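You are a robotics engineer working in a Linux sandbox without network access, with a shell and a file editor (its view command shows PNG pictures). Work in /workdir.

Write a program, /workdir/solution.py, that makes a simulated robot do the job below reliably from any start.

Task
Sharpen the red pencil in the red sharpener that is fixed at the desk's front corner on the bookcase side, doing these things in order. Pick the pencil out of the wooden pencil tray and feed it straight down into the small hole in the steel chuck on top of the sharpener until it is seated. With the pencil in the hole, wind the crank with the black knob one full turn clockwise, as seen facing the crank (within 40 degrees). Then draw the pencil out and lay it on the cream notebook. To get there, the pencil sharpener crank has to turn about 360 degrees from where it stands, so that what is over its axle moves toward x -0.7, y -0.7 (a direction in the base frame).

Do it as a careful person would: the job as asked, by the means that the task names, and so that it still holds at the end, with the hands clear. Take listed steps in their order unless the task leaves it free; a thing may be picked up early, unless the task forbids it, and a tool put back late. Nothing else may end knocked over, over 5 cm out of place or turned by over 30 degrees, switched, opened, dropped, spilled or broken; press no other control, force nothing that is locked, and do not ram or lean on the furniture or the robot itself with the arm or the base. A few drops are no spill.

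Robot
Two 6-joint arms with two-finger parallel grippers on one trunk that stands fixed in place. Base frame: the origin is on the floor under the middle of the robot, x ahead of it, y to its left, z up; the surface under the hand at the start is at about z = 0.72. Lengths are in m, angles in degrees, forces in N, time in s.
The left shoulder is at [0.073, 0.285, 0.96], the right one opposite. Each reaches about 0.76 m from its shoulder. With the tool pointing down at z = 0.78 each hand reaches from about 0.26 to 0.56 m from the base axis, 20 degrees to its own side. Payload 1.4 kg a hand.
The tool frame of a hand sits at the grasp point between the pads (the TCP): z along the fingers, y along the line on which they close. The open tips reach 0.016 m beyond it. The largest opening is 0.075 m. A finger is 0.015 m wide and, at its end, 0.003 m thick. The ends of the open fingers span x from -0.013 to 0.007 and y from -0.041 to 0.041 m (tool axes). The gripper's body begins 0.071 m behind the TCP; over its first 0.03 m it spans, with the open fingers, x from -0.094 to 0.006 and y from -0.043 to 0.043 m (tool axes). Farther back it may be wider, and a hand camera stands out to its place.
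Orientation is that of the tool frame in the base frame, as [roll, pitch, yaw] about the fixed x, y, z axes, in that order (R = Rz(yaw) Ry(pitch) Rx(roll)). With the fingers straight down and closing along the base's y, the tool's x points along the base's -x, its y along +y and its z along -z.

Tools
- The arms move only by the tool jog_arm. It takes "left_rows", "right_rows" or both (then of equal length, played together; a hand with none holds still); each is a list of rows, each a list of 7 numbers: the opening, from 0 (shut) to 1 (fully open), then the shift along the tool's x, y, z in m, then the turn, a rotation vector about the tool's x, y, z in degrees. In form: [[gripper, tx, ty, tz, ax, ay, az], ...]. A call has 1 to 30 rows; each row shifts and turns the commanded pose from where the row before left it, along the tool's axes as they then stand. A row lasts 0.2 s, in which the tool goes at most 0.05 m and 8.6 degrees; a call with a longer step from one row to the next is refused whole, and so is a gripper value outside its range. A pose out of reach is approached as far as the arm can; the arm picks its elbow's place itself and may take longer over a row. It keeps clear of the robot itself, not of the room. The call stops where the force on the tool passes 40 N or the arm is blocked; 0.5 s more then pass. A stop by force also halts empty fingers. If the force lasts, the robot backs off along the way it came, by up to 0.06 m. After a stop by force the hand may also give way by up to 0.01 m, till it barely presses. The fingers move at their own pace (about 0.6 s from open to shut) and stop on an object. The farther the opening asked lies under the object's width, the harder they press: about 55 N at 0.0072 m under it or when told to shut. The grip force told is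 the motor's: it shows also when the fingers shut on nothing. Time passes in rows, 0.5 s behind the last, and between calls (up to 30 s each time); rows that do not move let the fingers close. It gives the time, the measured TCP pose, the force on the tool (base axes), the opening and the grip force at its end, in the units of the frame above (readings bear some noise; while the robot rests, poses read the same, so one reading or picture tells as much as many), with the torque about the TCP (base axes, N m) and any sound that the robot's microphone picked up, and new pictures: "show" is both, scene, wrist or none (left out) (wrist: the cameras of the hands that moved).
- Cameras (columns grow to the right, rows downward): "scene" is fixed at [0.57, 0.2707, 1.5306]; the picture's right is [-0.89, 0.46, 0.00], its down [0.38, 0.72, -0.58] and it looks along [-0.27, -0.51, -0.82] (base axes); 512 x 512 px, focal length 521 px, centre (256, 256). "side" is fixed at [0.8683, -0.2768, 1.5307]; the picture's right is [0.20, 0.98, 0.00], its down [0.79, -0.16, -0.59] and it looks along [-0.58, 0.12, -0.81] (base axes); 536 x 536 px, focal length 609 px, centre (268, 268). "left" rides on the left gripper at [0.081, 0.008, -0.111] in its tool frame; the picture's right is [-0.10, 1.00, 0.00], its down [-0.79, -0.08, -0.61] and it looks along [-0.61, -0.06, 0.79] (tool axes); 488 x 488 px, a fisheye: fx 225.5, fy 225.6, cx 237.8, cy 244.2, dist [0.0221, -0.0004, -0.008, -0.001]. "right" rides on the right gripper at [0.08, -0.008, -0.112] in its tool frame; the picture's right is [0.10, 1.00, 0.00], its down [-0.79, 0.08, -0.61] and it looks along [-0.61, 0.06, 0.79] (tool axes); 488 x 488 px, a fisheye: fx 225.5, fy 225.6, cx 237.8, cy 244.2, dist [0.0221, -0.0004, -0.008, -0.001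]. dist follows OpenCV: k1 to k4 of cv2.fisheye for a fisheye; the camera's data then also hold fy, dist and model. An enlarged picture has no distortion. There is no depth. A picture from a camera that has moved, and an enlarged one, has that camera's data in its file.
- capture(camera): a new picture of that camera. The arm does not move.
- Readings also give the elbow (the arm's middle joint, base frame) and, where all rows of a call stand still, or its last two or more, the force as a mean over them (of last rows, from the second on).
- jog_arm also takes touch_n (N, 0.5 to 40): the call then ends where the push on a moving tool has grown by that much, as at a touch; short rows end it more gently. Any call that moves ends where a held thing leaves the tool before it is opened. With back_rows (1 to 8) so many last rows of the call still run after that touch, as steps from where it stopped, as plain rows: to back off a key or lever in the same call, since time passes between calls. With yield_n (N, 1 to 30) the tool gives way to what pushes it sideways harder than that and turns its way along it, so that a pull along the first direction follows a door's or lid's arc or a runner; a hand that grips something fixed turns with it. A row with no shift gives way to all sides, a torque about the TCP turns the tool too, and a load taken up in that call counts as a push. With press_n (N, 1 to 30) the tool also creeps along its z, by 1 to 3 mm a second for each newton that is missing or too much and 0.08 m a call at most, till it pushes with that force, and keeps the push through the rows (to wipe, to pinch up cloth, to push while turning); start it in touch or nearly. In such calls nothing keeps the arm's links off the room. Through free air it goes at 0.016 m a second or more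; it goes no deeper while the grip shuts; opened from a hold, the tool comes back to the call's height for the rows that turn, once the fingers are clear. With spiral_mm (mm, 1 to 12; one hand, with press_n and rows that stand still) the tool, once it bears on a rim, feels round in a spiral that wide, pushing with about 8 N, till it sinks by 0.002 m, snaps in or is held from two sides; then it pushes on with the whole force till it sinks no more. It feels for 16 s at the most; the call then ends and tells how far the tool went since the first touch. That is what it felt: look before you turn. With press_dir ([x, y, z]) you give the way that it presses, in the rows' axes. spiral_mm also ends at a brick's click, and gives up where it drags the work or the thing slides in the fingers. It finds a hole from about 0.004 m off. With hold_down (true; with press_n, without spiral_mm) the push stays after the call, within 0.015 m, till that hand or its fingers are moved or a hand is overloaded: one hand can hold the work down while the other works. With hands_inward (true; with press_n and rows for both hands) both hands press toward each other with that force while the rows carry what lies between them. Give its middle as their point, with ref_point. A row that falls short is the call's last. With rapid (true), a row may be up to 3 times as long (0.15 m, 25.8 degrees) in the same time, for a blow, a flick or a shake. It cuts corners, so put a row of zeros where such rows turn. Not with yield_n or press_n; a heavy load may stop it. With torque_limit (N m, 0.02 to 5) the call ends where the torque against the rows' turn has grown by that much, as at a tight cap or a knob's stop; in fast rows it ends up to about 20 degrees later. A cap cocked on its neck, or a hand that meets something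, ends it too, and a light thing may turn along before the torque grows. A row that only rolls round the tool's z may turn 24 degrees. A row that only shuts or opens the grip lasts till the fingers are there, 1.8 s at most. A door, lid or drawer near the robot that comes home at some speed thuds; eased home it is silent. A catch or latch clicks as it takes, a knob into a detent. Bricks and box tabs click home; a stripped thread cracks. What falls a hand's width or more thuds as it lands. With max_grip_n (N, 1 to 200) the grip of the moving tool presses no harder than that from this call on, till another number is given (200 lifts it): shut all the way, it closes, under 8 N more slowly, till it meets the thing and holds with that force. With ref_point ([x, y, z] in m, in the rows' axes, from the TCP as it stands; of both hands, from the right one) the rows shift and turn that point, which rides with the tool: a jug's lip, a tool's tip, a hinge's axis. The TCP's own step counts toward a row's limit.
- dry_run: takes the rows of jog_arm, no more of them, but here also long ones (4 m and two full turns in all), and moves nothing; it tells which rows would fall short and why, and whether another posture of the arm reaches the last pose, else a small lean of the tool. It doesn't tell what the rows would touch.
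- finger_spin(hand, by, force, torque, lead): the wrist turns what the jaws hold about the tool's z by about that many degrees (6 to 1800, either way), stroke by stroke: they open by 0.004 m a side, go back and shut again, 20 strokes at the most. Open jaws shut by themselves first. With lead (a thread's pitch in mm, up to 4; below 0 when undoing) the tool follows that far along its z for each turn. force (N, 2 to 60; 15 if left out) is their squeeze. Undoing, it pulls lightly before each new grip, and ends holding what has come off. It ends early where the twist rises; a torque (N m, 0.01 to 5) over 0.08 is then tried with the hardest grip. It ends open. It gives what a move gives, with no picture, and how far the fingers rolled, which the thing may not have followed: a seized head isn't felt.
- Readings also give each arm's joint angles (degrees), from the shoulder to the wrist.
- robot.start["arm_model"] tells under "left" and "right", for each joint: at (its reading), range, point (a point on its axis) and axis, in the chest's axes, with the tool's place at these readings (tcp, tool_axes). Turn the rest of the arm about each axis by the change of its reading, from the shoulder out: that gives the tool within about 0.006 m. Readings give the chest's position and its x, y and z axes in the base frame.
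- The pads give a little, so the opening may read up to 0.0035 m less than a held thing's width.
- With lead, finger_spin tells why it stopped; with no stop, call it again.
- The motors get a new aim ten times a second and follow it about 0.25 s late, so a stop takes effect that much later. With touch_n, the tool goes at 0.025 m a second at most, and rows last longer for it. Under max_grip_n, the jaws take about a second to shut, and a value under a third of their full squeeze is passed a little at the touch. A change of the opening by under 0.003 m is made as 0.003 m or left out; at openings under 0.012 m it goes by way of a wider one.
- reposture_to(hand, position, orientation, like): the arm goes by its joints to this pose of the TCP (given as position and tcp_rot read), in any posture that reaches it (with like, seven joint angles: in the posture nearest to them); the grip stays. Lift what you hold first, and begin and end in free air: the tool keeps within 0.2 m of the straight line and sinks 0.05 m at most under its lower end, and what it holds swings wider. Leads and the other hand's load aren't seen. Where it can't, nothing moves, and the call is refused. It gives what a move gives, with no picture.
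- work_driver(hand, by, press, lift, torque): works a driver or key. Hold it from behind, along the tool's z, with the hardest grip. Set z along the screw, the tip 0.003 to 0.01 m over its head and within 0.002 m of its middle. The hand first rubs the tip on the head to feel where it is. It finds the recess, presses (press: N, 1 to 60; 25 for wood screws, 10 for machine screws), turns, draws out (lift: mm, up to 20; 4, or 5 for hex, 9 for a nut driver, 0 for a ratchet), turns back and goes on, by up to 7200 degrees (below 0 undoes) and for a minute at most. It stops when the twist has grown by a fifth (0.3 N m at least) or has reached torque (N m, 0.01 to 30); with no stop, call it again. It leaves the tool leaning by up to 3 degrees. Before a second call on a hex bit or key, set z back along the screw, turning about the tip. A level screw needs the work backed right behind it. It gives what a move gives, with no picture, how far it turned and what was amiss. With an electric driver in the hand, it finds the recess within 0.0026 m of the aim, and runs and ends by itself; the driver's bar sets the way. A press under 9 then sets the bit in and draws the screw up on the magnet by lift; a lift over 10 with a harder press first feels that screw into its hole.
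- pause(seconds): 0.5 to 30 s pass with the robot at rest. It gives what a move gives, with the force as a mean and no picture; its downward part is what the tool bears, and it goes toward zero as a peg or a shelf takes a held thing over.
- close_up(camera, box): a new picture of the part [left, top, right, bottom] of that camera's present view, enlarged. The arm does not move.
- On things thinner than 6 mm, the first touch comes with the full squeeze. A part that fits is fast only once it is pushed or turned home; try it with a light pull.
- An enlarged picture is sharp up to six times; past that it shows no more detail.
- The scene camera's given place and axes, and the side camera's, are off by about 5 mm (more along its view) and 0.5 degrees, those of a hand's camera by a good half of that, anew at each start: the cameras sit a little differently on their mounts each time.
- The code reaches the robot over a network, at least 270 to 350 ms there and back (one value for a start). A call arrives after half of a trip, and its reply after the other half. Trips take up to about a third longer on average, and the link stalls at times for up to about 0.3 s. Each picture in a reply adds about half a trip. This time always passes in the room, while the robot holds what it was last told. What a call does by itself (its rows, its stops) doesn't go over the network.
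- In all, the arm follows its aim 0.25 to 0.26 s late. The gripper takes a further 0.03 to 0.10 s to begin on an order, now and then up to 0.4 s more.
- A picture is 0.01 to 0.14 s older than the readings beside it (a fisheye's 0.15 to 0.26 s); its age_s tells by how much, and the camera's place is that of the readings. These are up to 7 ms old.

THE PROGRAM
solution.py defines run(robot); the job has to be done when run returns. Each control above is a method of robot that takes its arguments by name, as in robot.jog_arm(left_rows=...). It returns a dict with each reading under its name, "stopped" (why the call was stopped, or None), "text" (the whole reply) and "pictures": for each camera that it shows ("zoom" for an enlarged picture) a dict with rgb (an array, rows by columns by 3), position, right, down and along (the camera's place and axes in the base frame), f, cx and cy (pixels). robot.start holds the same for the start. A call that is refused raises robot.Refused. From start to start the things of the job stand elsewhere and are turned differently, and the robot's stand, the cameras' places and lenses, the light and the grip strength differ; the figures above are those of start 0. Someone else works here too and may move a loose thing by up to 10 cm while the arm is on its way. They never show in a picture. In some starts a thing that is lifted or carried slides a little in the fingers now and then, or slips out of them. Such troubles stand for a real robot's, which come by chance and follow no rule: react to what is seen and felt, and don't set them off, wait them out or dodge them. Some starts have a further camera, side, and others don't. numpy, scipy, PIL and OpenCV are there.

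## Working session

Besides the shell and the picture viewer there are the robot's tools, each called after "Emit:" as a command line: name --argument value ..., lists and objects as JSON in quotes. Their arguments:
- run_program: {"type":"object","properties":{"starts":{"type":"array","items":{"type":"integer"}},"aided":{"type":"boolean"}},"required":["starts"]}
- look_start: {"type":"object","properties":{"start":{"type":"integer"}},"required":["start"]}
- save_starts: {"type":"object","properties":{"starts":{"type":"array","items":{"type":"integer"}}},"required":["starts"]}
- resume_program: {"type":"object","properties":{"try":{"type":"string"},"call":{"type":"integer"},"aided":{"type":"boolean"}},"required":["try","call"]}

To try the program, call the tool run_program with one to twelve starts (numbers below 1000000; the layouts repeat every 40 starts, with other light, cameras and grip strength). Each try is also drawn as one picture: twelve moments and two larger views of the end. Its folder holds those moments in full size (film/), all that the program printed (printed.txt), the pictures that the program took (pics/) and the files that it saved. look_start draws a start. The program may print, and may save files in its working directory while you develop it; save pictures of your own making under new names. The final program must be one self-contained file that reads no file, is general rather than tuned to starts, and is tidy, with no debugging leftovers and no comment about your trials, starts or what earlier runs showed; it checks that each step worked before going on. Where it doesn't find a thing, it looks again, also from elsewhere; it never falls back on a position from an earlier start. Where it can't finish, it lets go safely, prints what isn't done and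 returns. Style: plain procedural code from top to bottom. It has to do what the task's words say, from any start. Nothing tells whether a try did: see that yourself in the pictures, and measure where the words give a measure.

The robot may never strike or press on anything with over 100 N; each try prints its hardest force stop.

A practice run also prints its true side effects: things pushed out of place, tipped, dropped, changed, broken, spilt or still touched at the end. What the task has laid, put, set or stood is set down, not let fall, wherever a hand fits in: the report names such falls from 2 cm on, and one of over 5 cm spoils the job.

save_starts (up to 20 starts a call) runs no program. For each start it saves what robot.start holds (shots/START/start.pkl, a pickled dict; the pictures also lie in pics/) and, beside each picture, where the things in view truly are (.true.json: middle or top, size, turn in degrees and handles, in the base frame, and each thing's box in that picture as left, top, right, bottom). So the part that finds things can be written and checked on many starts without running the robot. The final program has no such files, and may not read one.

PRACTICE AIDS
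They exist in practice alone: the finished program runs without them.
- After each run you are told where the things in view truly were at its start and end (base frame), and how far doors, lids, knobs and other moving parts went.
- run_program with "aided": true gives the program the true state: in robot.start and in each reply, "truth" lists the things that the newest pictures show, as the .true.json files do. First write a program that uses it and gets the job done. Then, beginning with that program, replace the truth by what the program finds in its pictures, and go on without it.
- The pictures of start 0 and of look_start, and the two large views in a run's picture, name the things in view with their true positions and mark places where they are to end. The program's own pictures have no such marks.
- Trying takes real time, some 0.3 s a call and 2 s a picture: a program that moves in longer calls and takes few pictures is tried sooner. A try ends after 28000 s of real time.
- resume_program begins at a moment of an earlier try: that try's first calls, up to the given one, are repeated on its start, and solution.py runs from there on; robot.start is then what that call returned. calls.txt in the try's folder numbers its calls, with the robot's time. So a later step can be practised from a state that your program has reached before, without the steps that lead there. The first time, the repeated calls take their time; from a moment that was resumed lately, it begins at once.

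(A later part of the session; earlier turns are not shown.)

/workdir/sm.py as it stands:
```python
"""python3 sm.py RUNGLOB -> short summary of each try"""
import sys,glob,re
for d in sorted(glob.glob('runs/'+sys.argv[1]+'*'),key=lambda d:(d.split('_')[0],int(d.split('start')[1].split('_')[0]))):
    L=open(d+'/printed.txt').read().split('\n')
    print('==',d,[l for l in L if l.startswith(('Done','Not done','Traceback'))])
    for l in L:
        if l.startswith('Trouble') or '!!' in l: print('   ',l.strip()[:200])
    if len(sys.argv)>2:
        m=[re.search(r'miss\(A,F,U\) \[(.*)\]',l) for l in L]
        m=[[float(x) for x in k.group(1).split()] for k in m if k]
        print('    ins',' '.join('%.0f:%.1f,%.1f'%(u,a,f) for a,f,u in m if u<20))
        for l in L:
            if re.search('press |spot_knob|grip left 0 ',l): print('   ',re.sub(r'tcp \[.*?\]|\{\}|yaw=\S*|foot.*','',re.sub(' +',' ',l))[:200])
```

Emit:
run_program --starts '[24,25,26,27,28,29]' --aided true

```text
start 24: the program ran to its end; ended at 269 s after 224 calls; force stops 0; side effects: none; picture: runs/023_start24/film.png
truly, at the start (base frame, m): pencil middle [0.562, -0.279, 0.728], turned -135.0 degrees; sharpener hole top [0.516, 0.035, 0.802], turned -135.0 degrees; pencil sharpener crank middle [0.449, 0.067, 0.786], turned to 0.0 degrees (shut 0.0, open 360.0); stamp book middle [0.46, -0.192, 0.726], turned -137.0 degrees; coin purse middle [0.272, -0.301, 0.733]; music box lid middle [0.228, -0.468, 0.796], turned to -0.0 degrees (shut 0.0, open 100.0); shavings drawer middle [0.504, 0.047, 0.74], slid to 0.0 (shut 0.0, open 0.051); music box crank middle [0.166, -0.427, 0.758], turned to 0.1 degrees (shut 0.0, open 360.0); desk calendar middle [0.476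, -0.464, 0.785], turned -135.0 degrees; music box middle [0.23, -0.47, 0.755], turned -135.0 degrees; pencil middle [0.548, -0.265, 0.728], turned -135.0 degrees; pencil tray middle [0.561, -0.28, 0.726], turned 45.0 degrees; pencil middle [0.577, -0.293, 0.728], turned -135.0 degrees; letter drawer middle [0.437, -0.182, 0.624], slid to 0.0 (shut 0.0, open 0.296); alarm clock hour button middle [0.119, -0.552, 0.782], slid to -0.0 (shut 0.0, open 0.002)
truly, at the end (base frame, m): pencil middle [0.457, -0.193, 0.736], turned 160.0 degrees; sharpener hole top [0.516, 0.035, 0.802], turned -135.0 degrees; pencil sharpener crank middle [0.45, 0.068, 0.778], turned to 379.2 degrees (shut 0.0, open 360.0); stamp book middle [0.46, -0.192, 0.726], turned -137.0 degrees; pencil middle [0.55, -0.266, 0.728], turned -135.0 degrees; pencil tray middle [0.565, -0.282, 0.726], turned 47.0 degrees; pencil middle [0.58, -0.295, 0.728], turned -133.0 degrees; guide book middle [0.725, -0.216, 0.815], turned -135.0 degrees; letter drawer middle [0.437, -0.182, 0.624], slid to 0.0 (shut 0.0, open 0.296); shavings drawer middle [0.504, 0.047, 0.74], slid to 0.0 (shut 0.0, open 0.051); guide book middle [0.746, -0.195, 0.815], turned -135.0 degrees; coin purse middle [0.272, -0.301, 0.733]; guide book middle [0.767, -0.173, 0.815], turned -135.0 degrees; desk calendar middle [0.476, -0.464, 0.785], turned -135.0 degrees; music box lid middle [0.228, -0.468, 0.796], turned to -0.0 degrees (shut 0.0, open 100.0); music box middle [0.23, -0.47, 0.755], turned -135.0 degrees
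truly, parts that move: pencil sharpener crank turns from 0 (shut) to 360 (open) degrees: 0 at the start, 0 to 380.1 on the way, 379.2 at the end; music box lid turns from 0 (shut) to 100 (open) degrees: -0 at the start, -0 to -0 on the way, -0 at the end; shavings drawer slides from 0 (shut) to 51 (open) mm: 0 at the start, 0 to 0 on the way, 0 at the end; music box crank turns from 0 (shut) to 360 (open) degrees: 0.1 at the start, 0.1 to 0.1 on the way, 0.1 at the end; letter drawer slides from 0 (shut) to 296 (open) mm: 0 at the start, 0 to 0 on the way, 0 at the end; alarm clock hour button slides from 0 (shut) to 2 (open) mm: -0 at the start, -0 to -0 on the way, -0 at the end
923,0.7275] [-0.9336,0.3584,0.]) score 0.94 | centre=[0.457, -0.193, 0.736] yaw=160.0 tilt=90 foot_top_z=[0.732, 0.739]
 267.4  trace_shaft right [[0.3944,-0.1669,0.7275],[0.5333,-0.2182,0.7275]] score 0.94 | centre=[0.457, -0.193, 0.736] yaw=160.0 tilt=90 foot_top_z=[0.732, 0.739]
 267.4  cone_contrast 0.2102 
 267.4  cone_contrast 0.3053 
Done: the pencil is sharpened and lies on the notebook.
..............................................................................................................................................................................................................................................................................................................................................................................................................................................................................................................................................................................................................................................................................................................................................................................................................................................................................................................................................................................................................................................................................................................................................................................................................................................................................................................................................................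......................................................................................................................................................................................................................................................................................................................................................................................................................................................................................................................................................................................................................................................................................................................................................................................................................

start 25: the program ran to its end; ended at 282 s after 256 calls; force stops 0; side effects: none; picture: runs/023_start25/film.png
truly, at the start (base frame, m): pencil middle [0.555, -0.287, 0.728], turned -135.0 degrees; sharpener hole top [0.516, 0.035, 0.802], turned -135.0 degrees; pencil sharpener crank middle [0.449, 0.067, 0.786], turned to 0.0 degrees (shut 0.0, open 360.0); stamp book middle [0.414, -0.205, 0.726], turned -125.0 degrees; music box lid middle [0.228, -0.468, 0.796], turned to -0.0 degrees (shut 0.0, open 100.0); alarm clock hour button middle [0.119, -0.552, 0.782], slid to -0.0 (shut 0.0, open 0.002); music box middle [0.23, -0.47, 0.755], turned -135.0 degrees; music box crank middle [0.166, -0.427, 0.758], turned to 0.1 degrees (shut 0.0, open 360.0); alarm clock minute button middle [0.091, -0.57, 0.782], slid to -0.0 (shut 0.0, open 0.002); snake plant middle [0.219, -0.686, 0.97], turned 45.0 degrees; alarm switch middle [0.058, -0.592, 0.787], slid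 to 0.0 (shut 0.0, open 0.016); alarm clock middle [0.081, -0.576, 0.75], turned -147.0 degrees; desk calendar middle [0.469, -0.472, 0.785], turned -135.0 degrees; coin purse middle [0.272, -0.301, 0.733]; shavings drawer middle [0.504, 0.047, 0.74], slid to 0.0 (shut 0.0, open 0.051); receipt drawer middle [0.125, -0.496, 0.626], slid to 0.0 (shut 0.0, open 0.296)
truly, at the end (base frame, m): pencil middle [0.516, 0.032, 0.88], turned 46.0 degrees; sharpener hole top [0.516, 0.035, 0.802], turned -135.0 degrees; pencil sharpener crank middle [0.449, 0.067, 0.784], turned to 363.9 degrees (shut 0.0, open 360.0); stamp book middle [0.414, -0.205, 0.726], turned -125.0 degrees; coin purse middle [0.272, -0.301, 0.733]; pencil middle [0.541, -0.273, 0.728], turned -135.0 degrees; pencil tray middle [0.555, -0.289, 0.726], turned 46.0 degrees; pencil middle [0.57, -0.301, 0.728], turned -135.0 degrees; desk calendar middle [0.469, -0.472, 0.785], turned -135.0 degrees; shavings drawer middle [0.504, 0.047, 0.74], slid to 0.0 (shut 0.0, open 0.051); music box lid middle [0.228, -0.468, 0.796], turned to -0.0 degrees (shut 0.0, open 100.0); letter drawer middle [0.437, -0.182, 0.624], slid to 0.0 (shut 0.0, open 0.296); music box crank middle [0.166, -0.427, 0.758], turned to 0.1 degrees (shut 0.0, open 360.0); guide book middle [0.725, -0.216, 0.815], turned -135.0 degrees; music box middle [0.23, -0.47, 0.755], turned -135.0 degrees; guide book middle [0.746, -0.195, 0.815], turned -135.0 degrees
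truly, parts that move: pencil sharpener crank turns from 0 (shut) to 360 (open) degrees: 0 at the start, 0 to 363.9 on the way, 363.9 at the end; music box lid turns from 0 (shut) to 100 (open) degrees: -0 at the start, -0 to -0 on the way, -0 at the end; alarm clock hour button slides from 0 (shut) to 2 (open) mm: -0 at the start, -0 to -0 on the way, -0 at the end; music box crank turns from 0 (shut) to 360 (open) degrees: 0.1 at the start, 0.1 to 0.1 on the way, 0.1 at the end; alarm clock minute button slides from 0 (shut) to 2 (open) mm: -0 at the start, -0 to -0 on the way, -0 at the end; alarm switch slides from 0 (shut) to 16 (open) mm: 0 at the start, 0 to 0 on the way, 0 at the end; shavings drawer slides from 0 (shut) to 51 (open) mm: 0 at the start, 0 to 0 on the way, 0 at the end; receipt drawer slides from 0 (shut) to 296 (open) mm: 0 at the start, 0 to 0 on the way, 0 at the end
ach, approached as far as the arm can: row 1 (row 1: the arm would meet the robot's body; short by 0.014 m and 0.0 degrees)
 282.3    !! None left hand out of reach, approached as far as the arm can: row 1 (row 1: the arm would meet the robot's body; short by 0.013 m and 0.0 degrees)
Trouble with getting clear: the left hand does not get to its place.
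Not done: laying the pencil on the notebook.
....................................................................................................................................................................................................................................................................................................................................................................................................................................................................................................................................................................................................................................................................................................................................................................................................................................................................................................................................................................................................................................................................................................................................................................................................................................................................................................................................................................................................................................................................................................................................................................................................................................................................................................................................................................................................................................................................................................................................................................................................................................................................................................................................................................................

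start 26: the program ran to its end; ended at 284 s after 235 calls; force stops 0; side effects: none; picture: runs/023_start26/film.png
truly, at the start (base frame, m): pencil middle [0.618, -0.295, 0.728], turned -135.0 degrees; sharpener hole top [0.552, 0.0, 0.802], turned -135.0 degrees; pencil sharpener crank middle [0.484, 0.031, 0.786], turned to 0.0 degrees (shut 0.0, open 360.0); stamp book middle [0.525, -0.168, 0.726], turned -167.0 degrees; music box lid middle [0.263, -0.504, 0.796], turned to -0.0 degrees (shut 0.0, open 100.0); music box crank middle [0.201, -0.463, 0.758], turned to 0.1 degrees (shut 0.0, open 360.0); alarm clock hour button middle [0.154, -0.587, 0.782], slid to -0.0 (shut 0.0, open 0.002); music box middle [0.265, -0.506, 0.755], turned -135.0 degrees; alarm clock minute button middle [0.127, -0.605, 0.782], slid to -0.0 (shut 0.0, open 0.002); alarm switch middle [0.093, -0.627, 0.787], slid to 0.0 (shut 0.0, open 0.016); alarm clock middle [0.117, -0.612, 0.75], turned -147.0 degrees; snake plant middle [0.254, -0.721, 0.97], turned 45.0 degrees; coin purse middle [0.308, -0.336, 0.733]; desk calendar middle [0.532, -0.48, 0.785], turned -135.0 degrees; receipt drawer middle [0.161, -0.531, 0.626], slid to 0.0 (shut 0.0, open 0.296); shavings drawer middle [0.54, 0.012, 0.74], slid to 0.0 (shut 0.0, open 0.051)
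truly, at the end (base frame, m): pencil middle [0.521, -0.168, 0.736], turned 130.0 degrees; sharpener hole top [0.552, 0.0, 0.802], turned -135.0 degrees; pencil sharpener crank middle [0.484, 0.031, 0.787], turned to 357.9 degrees (shut 0.0, open 360.0); stamp book middle [0.523, -0.17, 0.726], turned -168.0 degrees; pencil middle [0.604, -0.281, 0.728], turned -135.0 degrees; pencil tray middle [0.617, -0.296, 0.726], turned 45.0 degrees; pencil middle [0.632, -0.309, 0.728], turned -135.0 degrees; shavings drawer middle [0.54, 0.012, 0.74], slid to 0.0 (shut 0.0, open 0.051); letter drawer middle [0.472, -0.218, 0.624], slid to 0.0 (shut 0.0, open 0.296); guide book middle [0.76, -0.251, 0.815], turned -135.0 degrees; guide book middle [0.781, -0.23, 0.815], turned -135.0 degrees; coin purse middle [0.308, -0.336, 0.733]; guide book middle [0.803, -0.209, 0.815], turned -135.0 degrees; desk calendar middle [0.532, -0.48, 0.785], turned -135.0 degrees; music box lid middle [0.263, -0.504, 0.796], turned to -0.0 degrees (shut 0.0, open 100.0); music box middle [0.265, -0.506, 0.755], turned -135.0 degrees
truly, parts that move: pencil sharpener crank turns from 0 (shut) to 360 (open) degrees: 0 at the start, 0 to 357.9 on the way, 357.9 at the end; music box lid turns from 0 (shut) to 100 (open) degrees: -0 at the start, -0 to -0 on the way, -0 at the end; music box crank turns from 0 (shut) to 360 (open) degrees: 0.1 at the start, 0.1 to 0.1 on the way, 0.1 at the end; alarm clock hour button slides from 0 (shut) to 2 (open) mm: -0 at the start, -0 to -0 on the way, -0 at the end; alarm clock minute button slides from 0 (shut) to 2 (open) mm: -0 at the start, -0 to -0 on the way, -0 at the end; alarm switch slides from 0 (shut) to 16 (open) mm: 0 at the start, 0 to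 0 on the way, 0 at the end; receipt drawer slides from 0 (shut) to 296 (open) mm: 0 at the start, 0 to 0 on the way, 0 at the end; shavings drawer slides from 0 (shut) to 51 (open) mm: 0 at the start, 0 to 0 on the way, 0 at the end
638,0.7275] [0.6561,-0.7547,0.]) score 0.97 | centre=[0.521, -0.168, 0.736] yaw=130.0 tilt=90 foot_top_z=[0.732, 0.739]
 281.9  trace_shaft right [[0.5776,-0.2178,0.7275],[0.4781,-0.1016,0.7275]] score 0.97 | centre=[0.521, -0.168, 0.736] yaw=130.0 tilt=90 foot_top_z=[0.732, 0.739]
 281.9  cone_contrast 0.2285 
 281.9  cone_contrast 0.2126 
Done: the pencil is sharpened and lies on the notebook.
.......................................................................................................................................................................................................................................................................................................................................................................................................................................................................................................................................................................................................................................................................................................................................................................................................................................................................................................................................................................................................................................................................................................................................................................................................................................................................................................................................................................................................................................................................................................................................................................................................................................................................................................................................................................................................................................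.............................................................................................................................................................................................................................................................................................................................................

start 27: the program ran to its end; ended at 263 s after 219 calls; force stops 0; side effects: none; picture: runs/023_start27/film.png
truly, at the start (base frame, m): pencil middle [0.603, -0.36, 0.728], turned -135.0 degrees; sharpener hole top [0.552, 0.0, 0.802], turned -135.0 degrees; pencil sharpener crank middle [0.484, 0.031, 0.786], turned to 0.0 degrees (shut 0.0, open 360.0); stamp book middle [0.51, -0.183, 0.726], turned -132.0 degrees; music box lid middle [0.263, -0.504, 0.796], turned to -0.0 degrees (shut 0.0, open 100.0); alarm clock hour button middle [0.154, -0.587, 0.782], slid to -0.0 (shut 0.0, open 0.002); music box crank middle [0.201, -0.463, 0.758], turned to 0.1 degrees (shut 0.0, open 360.0); alarm clock minute button middle [0.127, -0.605, 0.782], slid to -0.0 (shut 0.0, open 0.002); music box middle [0.265, -0.506, 0.755], turned -135.0 degrees; alarm switch middle [0.093, -0.627, 0.787], slid to 0.0 (shut 0.0, open 0.016); alarm clock middle [0.117, -0.612, 0.75], turned -147.0 degrees; snake plant middle [0.254, -0.721, 0.97], turned 45.0 degrees; coin purse middle [0.308, -0.336, 0.733]; shavings drawer middle [0.54, 0.012, 0.74], slid to 0.0 (shut 0.0, open 0.051); desk calendar middle [0.517, -0.545, 0.785], turned -135.0 degrees; receipt drawer middle [0.161, -0.531, 0.626], slid to 0.0 (shut 0.0, open 0.296)
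truly, at the end (base frame, m): pencil middle [0.512, -0.184, 0.736], turned 20.0 degrees; sharpener hole top [0.552, 0.0, 0.802], turned -135.0 degrees; pencil sharpener crank middle [0.485, 0.032, 0.782], turned to 368.7 degrees (shut 0.0, open 360.0); stamp book middle [0.51, -0.183, 0.726], turned -132.0 degrees; pencil middle [0.589, -0.347, 0.728], turned -135.0 degrees; pencil tray middle [0.602, -0.362, 0.726], turned 45.0 degrees; letter drawer middle [0.472, -0.218, 0.624], slid to 0.0 (shut 0.0, open 0.296); shavings drawer middle [0.54, 0.012, 0.74], slid to 0.0 (shut 0.0, open 0.051); pencil middle [0.617, -0.375, 0.728], turned -135.0 degrees; coin purse middle [0.308, -0.336, 0.733]; guide book middle [0.76, -0.251, 0.815], turned -135.0 degrees; guide book middle [0.781, -0.23, 0.815], turned -135.0 degrees; guide book middle [0.803, -0.209, 0.815], turned -135.0 degrees; desk calendar middle [0.517, -0.545, 0.785], turned -135.0 degrees; music box lid middle [0.263, -0.504, 0.796], turned to -0.0 degrees (shut 0.0, open 100.0); music box middle [0.265, -0.506, 0.755], turned -135.0 degrees
truly, parts that move: pencil sharpener crank turns from 0 (shut) to 360 (open) degrees: 0 at the start, 0 to 368.8 on the way, 368.7 at the end; music box lid turns from 0 (shut) to 100 (open) degrees: -0 at the start, -0 to -0 on the way, -0 at the end; alarm clock hour button slides from 0 (shut) to 2 (open) mm: -0 at the start, -0 to -0 on the way, -0 at the end; music box crank turns from 0 (shut) to 360 (open) degrees: 0.1 at the start, 0.1 to 0.1 on the way, 0.1 at the end; alarm clock minute button slides from 0 (shut) to 2 (open) mm: -0 at the start, -0 to -0 on the way, -0 at the end; alarm switch slides from 0 (shut) to 16 (open) mm: 0 at the start, 0 to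 0 on the way, 0 at the end; shavings drawer slides from 0 (shut) to 51 (open) mm: 0 at the start, 0 to 0 on the way, 0 at the end; receipt drawer slides from 0 (shut) to 296 (open) mm: 0 at the start, 0 to 0 on the way, 0 at the end
-0.1807,0.7275] [0.3584,-0.9336,0.]) score 0.95 | centre=[0.512, -0.184, 0.736] yaw=20.0 tilt=90 foot_top_z=[0.73, 0.741]
 261.1  trace_shaft right [[0.5396,-0.2457,0.7275],[0.4866,-0.1032,0.7275]] score 0.95 | centre=[0.512, -0.184, 0.736] yaw=20.0 tilt=90 foot_top_z=[0.73, 0.741]
 261.1  cone_contrast 0.3284 
 261.1  cone_contrast 0.2347 
Done: the pencil is sharpened and lies on the notebook.
.......................................................................................................................................................................................................................................................................................................................................................................................................................................................................................................................................................................................................................................................................................................................................................................................................................................................................................................................................................................................................................................................................................................................................................................................................................................................................................................................................................................................................................................................................................................................................................................................................................................................................................................................................................................................................................................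.............................................................................................................................................................................................................................................................................................................................................

start 28: the program ran to its end; ended at 259 s after 229 calls; force stops 0; side effects: none; picture: runs/023_start28/film.png
truly, at the start (base frame, m): pencil middle [0.566, -0.276, 0.728], turned -135.0 degrees; sharpener hole top [0.516, 0.035, 0.802], turned -135.0 degrees; pencil sharpener crank middle [0.449, 0.067, 0.786], turned to 0.0 degrees (shut 0.0, open 360.0); stamp book middle [0.412, -0.216, 0.726], turned -64.0 degrees; music box lid middle [0.228, -0.468, 0.796], turned to -0.0 degrees (shut 0.0, open 100.0); alarm clock hour button middle [0.119, -0.552, 0.782], slid to -0.0 (shut 0.0, open 0.002); music box middle [0.23, -0.47, 0.755], turned -135.0 degrees; music box crank middle [0.166, -0.427, 0.758], turned to 0.1 degrees (shut 0.0, open 360.0); alarm clock minute button middle [0.091, -0.57, 0.782], slid to -0.0 (shut 0.0, open 0.002); snake plant middle [0.219, -0.686, 0.97], turned 45.0 degrees; alarm switch middle [0.058, -0.592, 0.787], slid to 0.0 (shut 0.0, open 0.016); alarm clock middle [0.081, -0.576, 0.75], turned -147.0 degrees; coin purse middle [0.272, -0.301, 0.733]; desk calendar middle [0.48, -0.46, 0.785], turned -135.0 degrees; shavings drawer middle [0.504, 0.047, 0.74], slid to 0.0 (shut 0.0, open 0.051); receipt drawer middle [0.125, -0.496, 0.626], slid to 0.0 (shut 0.0, open 0.296)
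truly, at the end (base frame, m): pencil middle [0.413, -0.224, 0.736], turned -129.0 degrees; sharpener hole top [0.516, 0.035, 0.802], turned -135.0 degrees; pencil sharpener crank middle [0.449, 0.067, 0.781], turned to 370.5 degrees (shut 0.0, open 360.0); stamp book middle [0.412, -0.215, 0.726], turned -64.0 degrees; pencil middle [0.552, -0.261, 0.728], turned -135.0 degrees; pencil tray middle [0.565, -0.277, 0.726], turned 45.0 degrees; pencil middle [0.58, -0.29, 0.728], turned -135.0 degrees; coin purse middle [0.272, -0.301, 0.733]; shavings drawer middle [0.504, 0.047, 0.74], slid to 0.0 (shut 0.0, open 0.051); letter drawer middle [0.437, -0.182, 0.624], slid to 0.0 (shut 0.0, open 0.296); desk calendar middle [0.48, -0.46, 0.785], turned -135.0 degrees; guide book middle [0.725, -0.216, 0.815], turned -135.0 degrees; guide book middle [0.746, -0.195, 0.815], turned -135.0 degrees; music box lid middle [0.228, -0.468, 0.796], turned to -0.0 degrees (shut 0.0, open 100.0); guide book middle [0.767, -0.173, 0.815], turned -135.0 degrees; music box middle [0.23, -0.47, 0.755], turned -135.0 degrees
truly, parts that move: pencil sharpener crank turns from 0 (shut) to 360 (open) degrees: 0 at the start, 0 to 370.5 on the way, 370.5 at the end; music box lid turns from 0 (shut) to 100 (open) degrees: -0 at the start, -0 to -0 on the way, -0 at the end; alarm clock hour button slides from 0 (shut) to 2 (open) mm: -0 at the start, -0 to -0 on the way, -0 at the end; music box crank turns from 0 (shut) to 360 (open) degrees: 0.1 at the start, 0.1 to 0.1 on the way, 0.1 at the end; alarm clock minute button slides from 0 (shut) to 2 (open) mm: -0 at the start, -0 to -0 on the way, -0 at the end; alarm switch slides from 0 (shut) to 16 (open) mm: 0 at the start, 0 to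 0 on the way, 0 at the end; shavings drawer slides from 0 (shut) to 51 (open) mm: 0 at the start, 0 to 0 on the way, 0 at the end; receipt drawer slides from 0 (shut) to 296 (open) mm: 0 at the start, 0 to 0 on the way, 0 at the end
3,0.7275] [-0.6293,-0.7771,0.]) score 0.97 | centre=[0.413, -0.224, 0.736] yaw=-129.0 tilt=90 foot_top_z=[0.732, 0.739]
 257.2  trace_shaft right [[0.3736,-0.2785,0.7275],[0.4666,-0.1621,0.7275]] score 0.97 | centre=[0.413, -0.224, 0.736] yaw=-129.0 tilt=90 foot_top_z=[0.732, 0.739]
 257.2  cone_contrast 0.2155 
 257.2  cone_contrast 0.241 
Done: the pencil is sharpened and lies on the notebook.
.......................................................................................................................................................................................................................................................................................................................................................................................................................................................................................................................................................................................................................................................................................................................................................................................................................................................................................................................................................................................................................................................................................................................................................................................................................................................................................................................................................................................................................................................................................................................................................................................................................................................................................................................................................................................................................................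.............................................................................................................................................................................................................................................................................................................................................

start 29: the program ran to its end; ended at 272 s after 230 calls; force stops 0; side effects: none; picture: runs/023_start29/film.png
truly, at the start (base frame, m): pencil middle [0.57, -0.272, 0.728], turned -135.0 degrees; sharpener hole top [0.516, 0.035, 0.802], turned -135.0 degrees; pencil sharpener crank middle [0.449, 0.067, 0.786], turned to 0.0 degrees (shut 0.0, open 360.0); stamp book middle [0.482, -0.147, 0.726], turned -115.0 degrees; music box lid middle [0.228, -0.468, 0.796], turned to -0.0 degrees (shut 0.0, open 100.0); alarm clock hour button middle [0.119, -0.552, 0.782], slid to -0.0 (shut 0.0, open 0.002); music box crank middle [0.166, -0.427, 0.758], turned to 0.1 degrees (shut 0.0, open 360.0); music box middle [0.23, -0.47, 0.755], turned -135.0 degrees; alarm clock minute button middle [0.091, -0.57, 0.782], slid to -0.0 (shut 0.0, open 0.002); snake plant middle [0.219, -0.686, 0.97], turned 45.0 degrees; alarm switch middle [0.058, -0.592, 0.787], slid to 0.0 (shut 0.0, open 0.016); alarm clock middle [0.081, -0.576, 0.75], turned -147.0 degrees; shavings drawer middle [0.504, 0.047, 0.74], slid to 0.0 (shut 0.0, open 0.051); coin purse middle [0.272, -0.301, 0.733]; desk calendar middle [0.484, -0.457, 0.785], turned -135.0 degrees; receipt drawer middle [0.125, -0.496, 0.626], slid to 0.0 (shut 0.0, open 0.296)
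truly, at the end (base frame, m): pencil middle [0.478, -0.15, 0.736], turned -84.0 degrees; sharpener hole top [0.516, 0.035, 0.802], turned -135.0 degrees; pencil sharpener crank middle [0.449, 0.067, 0.783], turned to 366.0 degrees (shut 0.0, open 360.0); stamp book middle [0.482, -0.147, 0.726], turned -115.0 degrees; pencil middle [0.556, -0.258, 0.728], turned -135.0 degrees; pencil tray middle [0.569, -0.273, 0.726], turned 45.0 degrees; pencil middle [0.584, -0.286, 0.728], turned -135.0 degrees; letter drawer middle [0.437, -0.182, 0.624], slid to 0.0 (shut 0.0, open 0.296); shavings drawer middle [0.504, 0.047, 0.74], slid to 0.0 (shut 0.0, open 0.051); guide book middle [0.725, -0.216, 0.815], turned -135.0 degrees; coin purse middle [0.272, -0.301, 0.733]; guide book middle [0.746, -0.195, 0.815], turned -135.0 degrees; desk calendar middle [0.484, -0.457, 0.785], turned -135.0 degrees; guide book middle [0.767, -0.173, 0.815], turned -135.0 degrees; music box lid middle [0.228, -0.468, 0.796], turned to -0.0 degrees (shut 0.0, open 100.0); music box middle [0.23, -0.47, 0.755], turned -135.0 degrees
truly, parts that move: pencil sharpener crank turns from 0 (shut) to 360 (open) degrees: 0 at the start, 0 to 366 on the way, 366 at the end; music box lid turns from 0 (shut) to 100 (open) degrees: -0 at the start, -0 to -0 on the way, -0 at the end; alarm clock hour button slides from 0 (shut) to 2 (open) mm: -0 at the start, -0 to -0 on the way, -0 at the end; music box crank turns from 0 (shut) to 360 (open) degrees: 0.1 at the start, 0.1 to 0.1 on the way, 0.1 at the end; alarm clock minute button slides from 0 (shut) to 2 (open) mm: -0 at the start, -0 to -0 on the way, -0 at the end; alarm switch slides from 0 (shut) to 16 (open) mm: 0 at the start, 0 to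 0 on the way, 0 at the end; shavings drawer slides from 0 (shut) to 51 (open) mm: 0 at the start, 0 to 0 on the way, 0 at the end; receipt drawer slides from 0 (shut) to 296 (open) mm: 0 at the start, 0 to 0 on the way, 0 at the end
0.1423,0.7275] [-0.9925,-0.1219,0.]) score 0.92 | centre=[0.478, -0.15, 0.736] yaw=-84.0 tilt=90 foot_top_z=[0.73, 0.741]
 270.8  trace_shaft right [[0.4163,-0.1497,0.7275],[0.5653,-0.1321,0.7275]] score 0.92 | centre=[0.478, -0.15, 0.736] yaw=-84.0 tilt=90 foot_top_z=[0.73, 0.741]
 270.8  cone_contrast 0.2849 
 270.8  cone_contrast 0.2761 
Done: the pencil is sharpened and lies on the notebook.
.......................................................................................................................................................................................................................................................................................................................................................................................................................................................................................................................................................................................................................................................................................................................................................................................................................................................................................................................................................................................................................................................................................................................................................................................................................................................................................................................................................................................................................................................................................................................................................................................................................................................................................................................................................................................................................................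.............................................................................................................................................................................................................................................................................................................................................
```

```bash
cd /workdir; python3 sm.py 023; cat > sm2.py <<'E'
import sys,glob,re,numpy as np
for d in sorted(glob.glob('runs/'+sys.argv[1]+'*'),key=lambda d:(d.split('_')[0],int(d.split('start')[1].split('_')[0]))):
    L=open(d+'/printed.txt').read().split('\n');o=[]
    for l in L:
        if 'cross_sightings' in l:
            v=[eval(x) for x in re.findall(r'\[.*?\]',l)];n=np.linalg.norm(np.subtract(v[0],v[1]))
            if abs(v[0][0])>0.2: o.append('%.0f/%.0f'%(n*1000,np.degrees(np.arcsin(v[2][2]))))
        if 'press right (3 4)' in l: o.append('lay:'+' '.join(re.findall(r'centre=\[.*?, .*?, (.*?)\]|$',l)[:1]+re.findall(r'tilt=\S+',l)))
    print(d,*o)
E
python3 sm2.py 023; python3 sm2.py 01[278]
```

```text
== runs/023_start24 ['Done: the pencil is sharpened and lies on the notebook.']
== runs/023_start25 ['Not done: laying the pencil on the notebook.']
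    230.2      !! None right hand out of reach, approached as far as the arm can: row 6 (row 6: joint 4 at its end (1 is at the shoulder); short by 0.027 m and 1.0 degrees)
    231.2      !! None right hand out of reach, approached as far as the arm can: row 1 (row 1: joint 4 at its end (1 is at the shoulder); short by 0.019 m and 1.0 degrees)
    Trouble with laying the pencil on the notebook: the right hand does not get to its place.
    252.8      !! None right hand out of reach, approached as far as the arm can: row 6 (row 6: joint 4 at its end (1 is at the shoulder); short by 0.019 m and 1.0 degrees)
    253.8      !! None right hand out of reach, approached as far as the arm can: row 1 (row 1: joint 4 at its end (1 is at the shoulder); short by 0.013 m and 1.0 degrees)
    Trouble with laying the pencil on the notebook: the right hand does not get to its place.
    255.8    !! None left hand out of reach, approached as far as the arm can: row 1 (row 1: the arm would meet the robot's body; short by 0.011 m and 0.0 degrees)
    256.8    !! None left hand out of reach, approached as far as the arm can: row 1 (row 1: the arm would meet the robot's body; short by 0.014 m and 0.0 degrees)
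    Trouble with getting clear: the left hand does not get to its place.
    257.8  !! None left hand out of reach, approached as far as the arm can: row 1 (row 1: the arm would meet the robot's body; short by 0.021 m and 0.0 degrees)
    258.9  !! None left hand out of reach, approached as far as the arm can: row 1 (row 1: the arm would meet the robot's body; short by 0.021 m and 0.0 degrees)
    Trouble with laying the pencil on the notebook: the left hand does not get to its place.
    260.9    !! None left hand out of reach, approached as far as the arm can: row 1 (row 1: the arm would meet the robot's body; short by 0.013 m and 0.0 degrees)
    262.0    !! None left hand out of reach, approached as far as the arm can: row 1 (row 1: the arm would meet the robot's body; short by 0.014 m and 0.0 degrees)
    Trouble with getting clear: the left hand does not get to its place.
    263.1  !! None left hand out of reach, approached as far as the arm can: row 1 (row 1: the arm would meet the robot's body; short by 0.021 m and 0.0 degrees)
    264.1  !! None left hand out of reach, approached as far as the arm can: row 1 (row 1: the arm would meet the robot's body; short by 0.021 m and 0.0 degrees)
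    Trouble with laying the pencil on the notebook: the left hand does not get to its place.
    266.1    !! None left hand out of reach, approached as far as the arm can: row 1 (row 1: the arm would meet the robot's body; short by 0.014 m and 0.0 degrees)
    267.1    !! None left hand out of reach, approached as far as the arm can: row 1 (row 1: the arm would meet the robot's body; short by 0.013 m and 0.0 degrees)
    Trouble with getting clear: the left hand does not get to its place.
    268.1  !! None left hand out of reach, approached as far as the arm can: row 1 (row 1: the arm would meet the robot's body; short by 0.023 m and 0.0 degrees)
    269.1  !! None left hand out of reach, approached as far as the arm can: row 1 (row 1: the arm would meet the robot's body; short by 0.021 m and 0.0 degrees)
    Trouble with laying the pencil on the notebook: the left hand does not get to its place.
    271.1    !! None left hand out of reach, approached as far as the arm can: row 1 (row 1: the arm would meet the robot's body; short by 0.014 m and 0.0 degrees)
    272.2    !! None left hand out of reach, approached as far as the arm can: row 1 (row 1: the arm would meet the robot's body; short by 0.013 m and 0.0 degrees)
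    Trouble with getting clear: the left hand does not get to its place.
    273.2  !! None left hand out of reach, approached as far as the arm can: row 1 (row 1: the arm would meet the robot's body; short by 0.022 m and 0.0 degrees)
    274.2  !! None left hand out of reach, approached as far as the arm can: row 1 (row 1: the arm would meet the robot's body; short by 0.021 m and 0.0 degrees)
    Trouble with laying the pencil on the notebook: the left hand does not get to its place.
    276.2    !! None left hand out of reach, approached as far as the arm can: row 1 (row 1: the arm would meet the robot's body; short by 0.013 m and 0.0 degrees)
    277.2    !! None left hand out of reach, approached as far as the arm can: row 1 (row 1: the arm would meet the robot's body; short by 0.013 m and 0.0 degrees)
    Trouble with getting clear: the left hand does not get to its place.
    278.2  !! None left hand out of reach, approached as far as the arm can: row 1 (row 1: the arm would meet the robot's body; short by 0.022 m and 0.0 degrees)
    279.3  !! None left hand out of reach, approached as far as the arm can: row 1 (row 1: the arm would meet the robot's body; short by 0.021 m and 0.0 degrees)
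    Trouble with laying the pencil on the notebook: the left hand does not get to its place.
    281.3    !! None left hand out of reach, approached as far as the arm can: row 1 (row 1: the arm would meet the robot's body; short by 0.014 m and 0.0 degrees)
    282.3    !! None left hand out of reach, approached as far as the arm can: row 1 (row 1: the arm would meet the robot's body; short by 0.013 m and 0.0 degrees)
    Trouble with getting clear: the left hand does not get to its place.
== runs/023_start26 ['Done: the pencil is sharpened and lies on the notebook.']
== runs/023_start27 ['Done: the pencil is sharpened and lies on the notebook.']
== runs/023_start28 ['Done: the pencil is sharpened and lies on the notebook.']
== runs/023_start29 ['Done: the pencil is sharpened and lies on the notebook.']
runs/023_start24 154/-2 116/-89 lay:0.746 tilt=90
runs/023_start25 152/0
runs/023_start26 151/0 114/-85 lay:0.746 tilt=90
runs/023_start27 152/-0 115/-88 lay:0.741 tilt=89
runs/023_start28 150/-1 114/-85 lay:0.74 tilt=88
runs/023_start29 146/2 116/-89 lay:0.746 tilt=89
runs/012_start0 154/-1 121/-86
runs/012_start2 153/-1 124/-87
runs/012_start3 155/-1 120/-86
runs/012_start4 150/0 123/-85
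runs/017_start5 150/-0 97/-90
runs/017_start6 148/-1 120/-82
runs/017_start7 150/-1 119/-84
runs/017_start8 150/-2 122/-85
runs/017_start9 157/-1 122/-89
runs/017_start10 148/-2 125/-88
runs/018_start11 145/-0 123/-88
runs/018_start12 146/5 126/-89
runs/018_start13 148/5 116/-80
runs/018_start14 144/-1 115/-89
runs/018_start15 149/1 119/-89
runs/018_start16 147/-1 121/-88
runs/018_start17
runs/018_start18 148/1 123/-85
```

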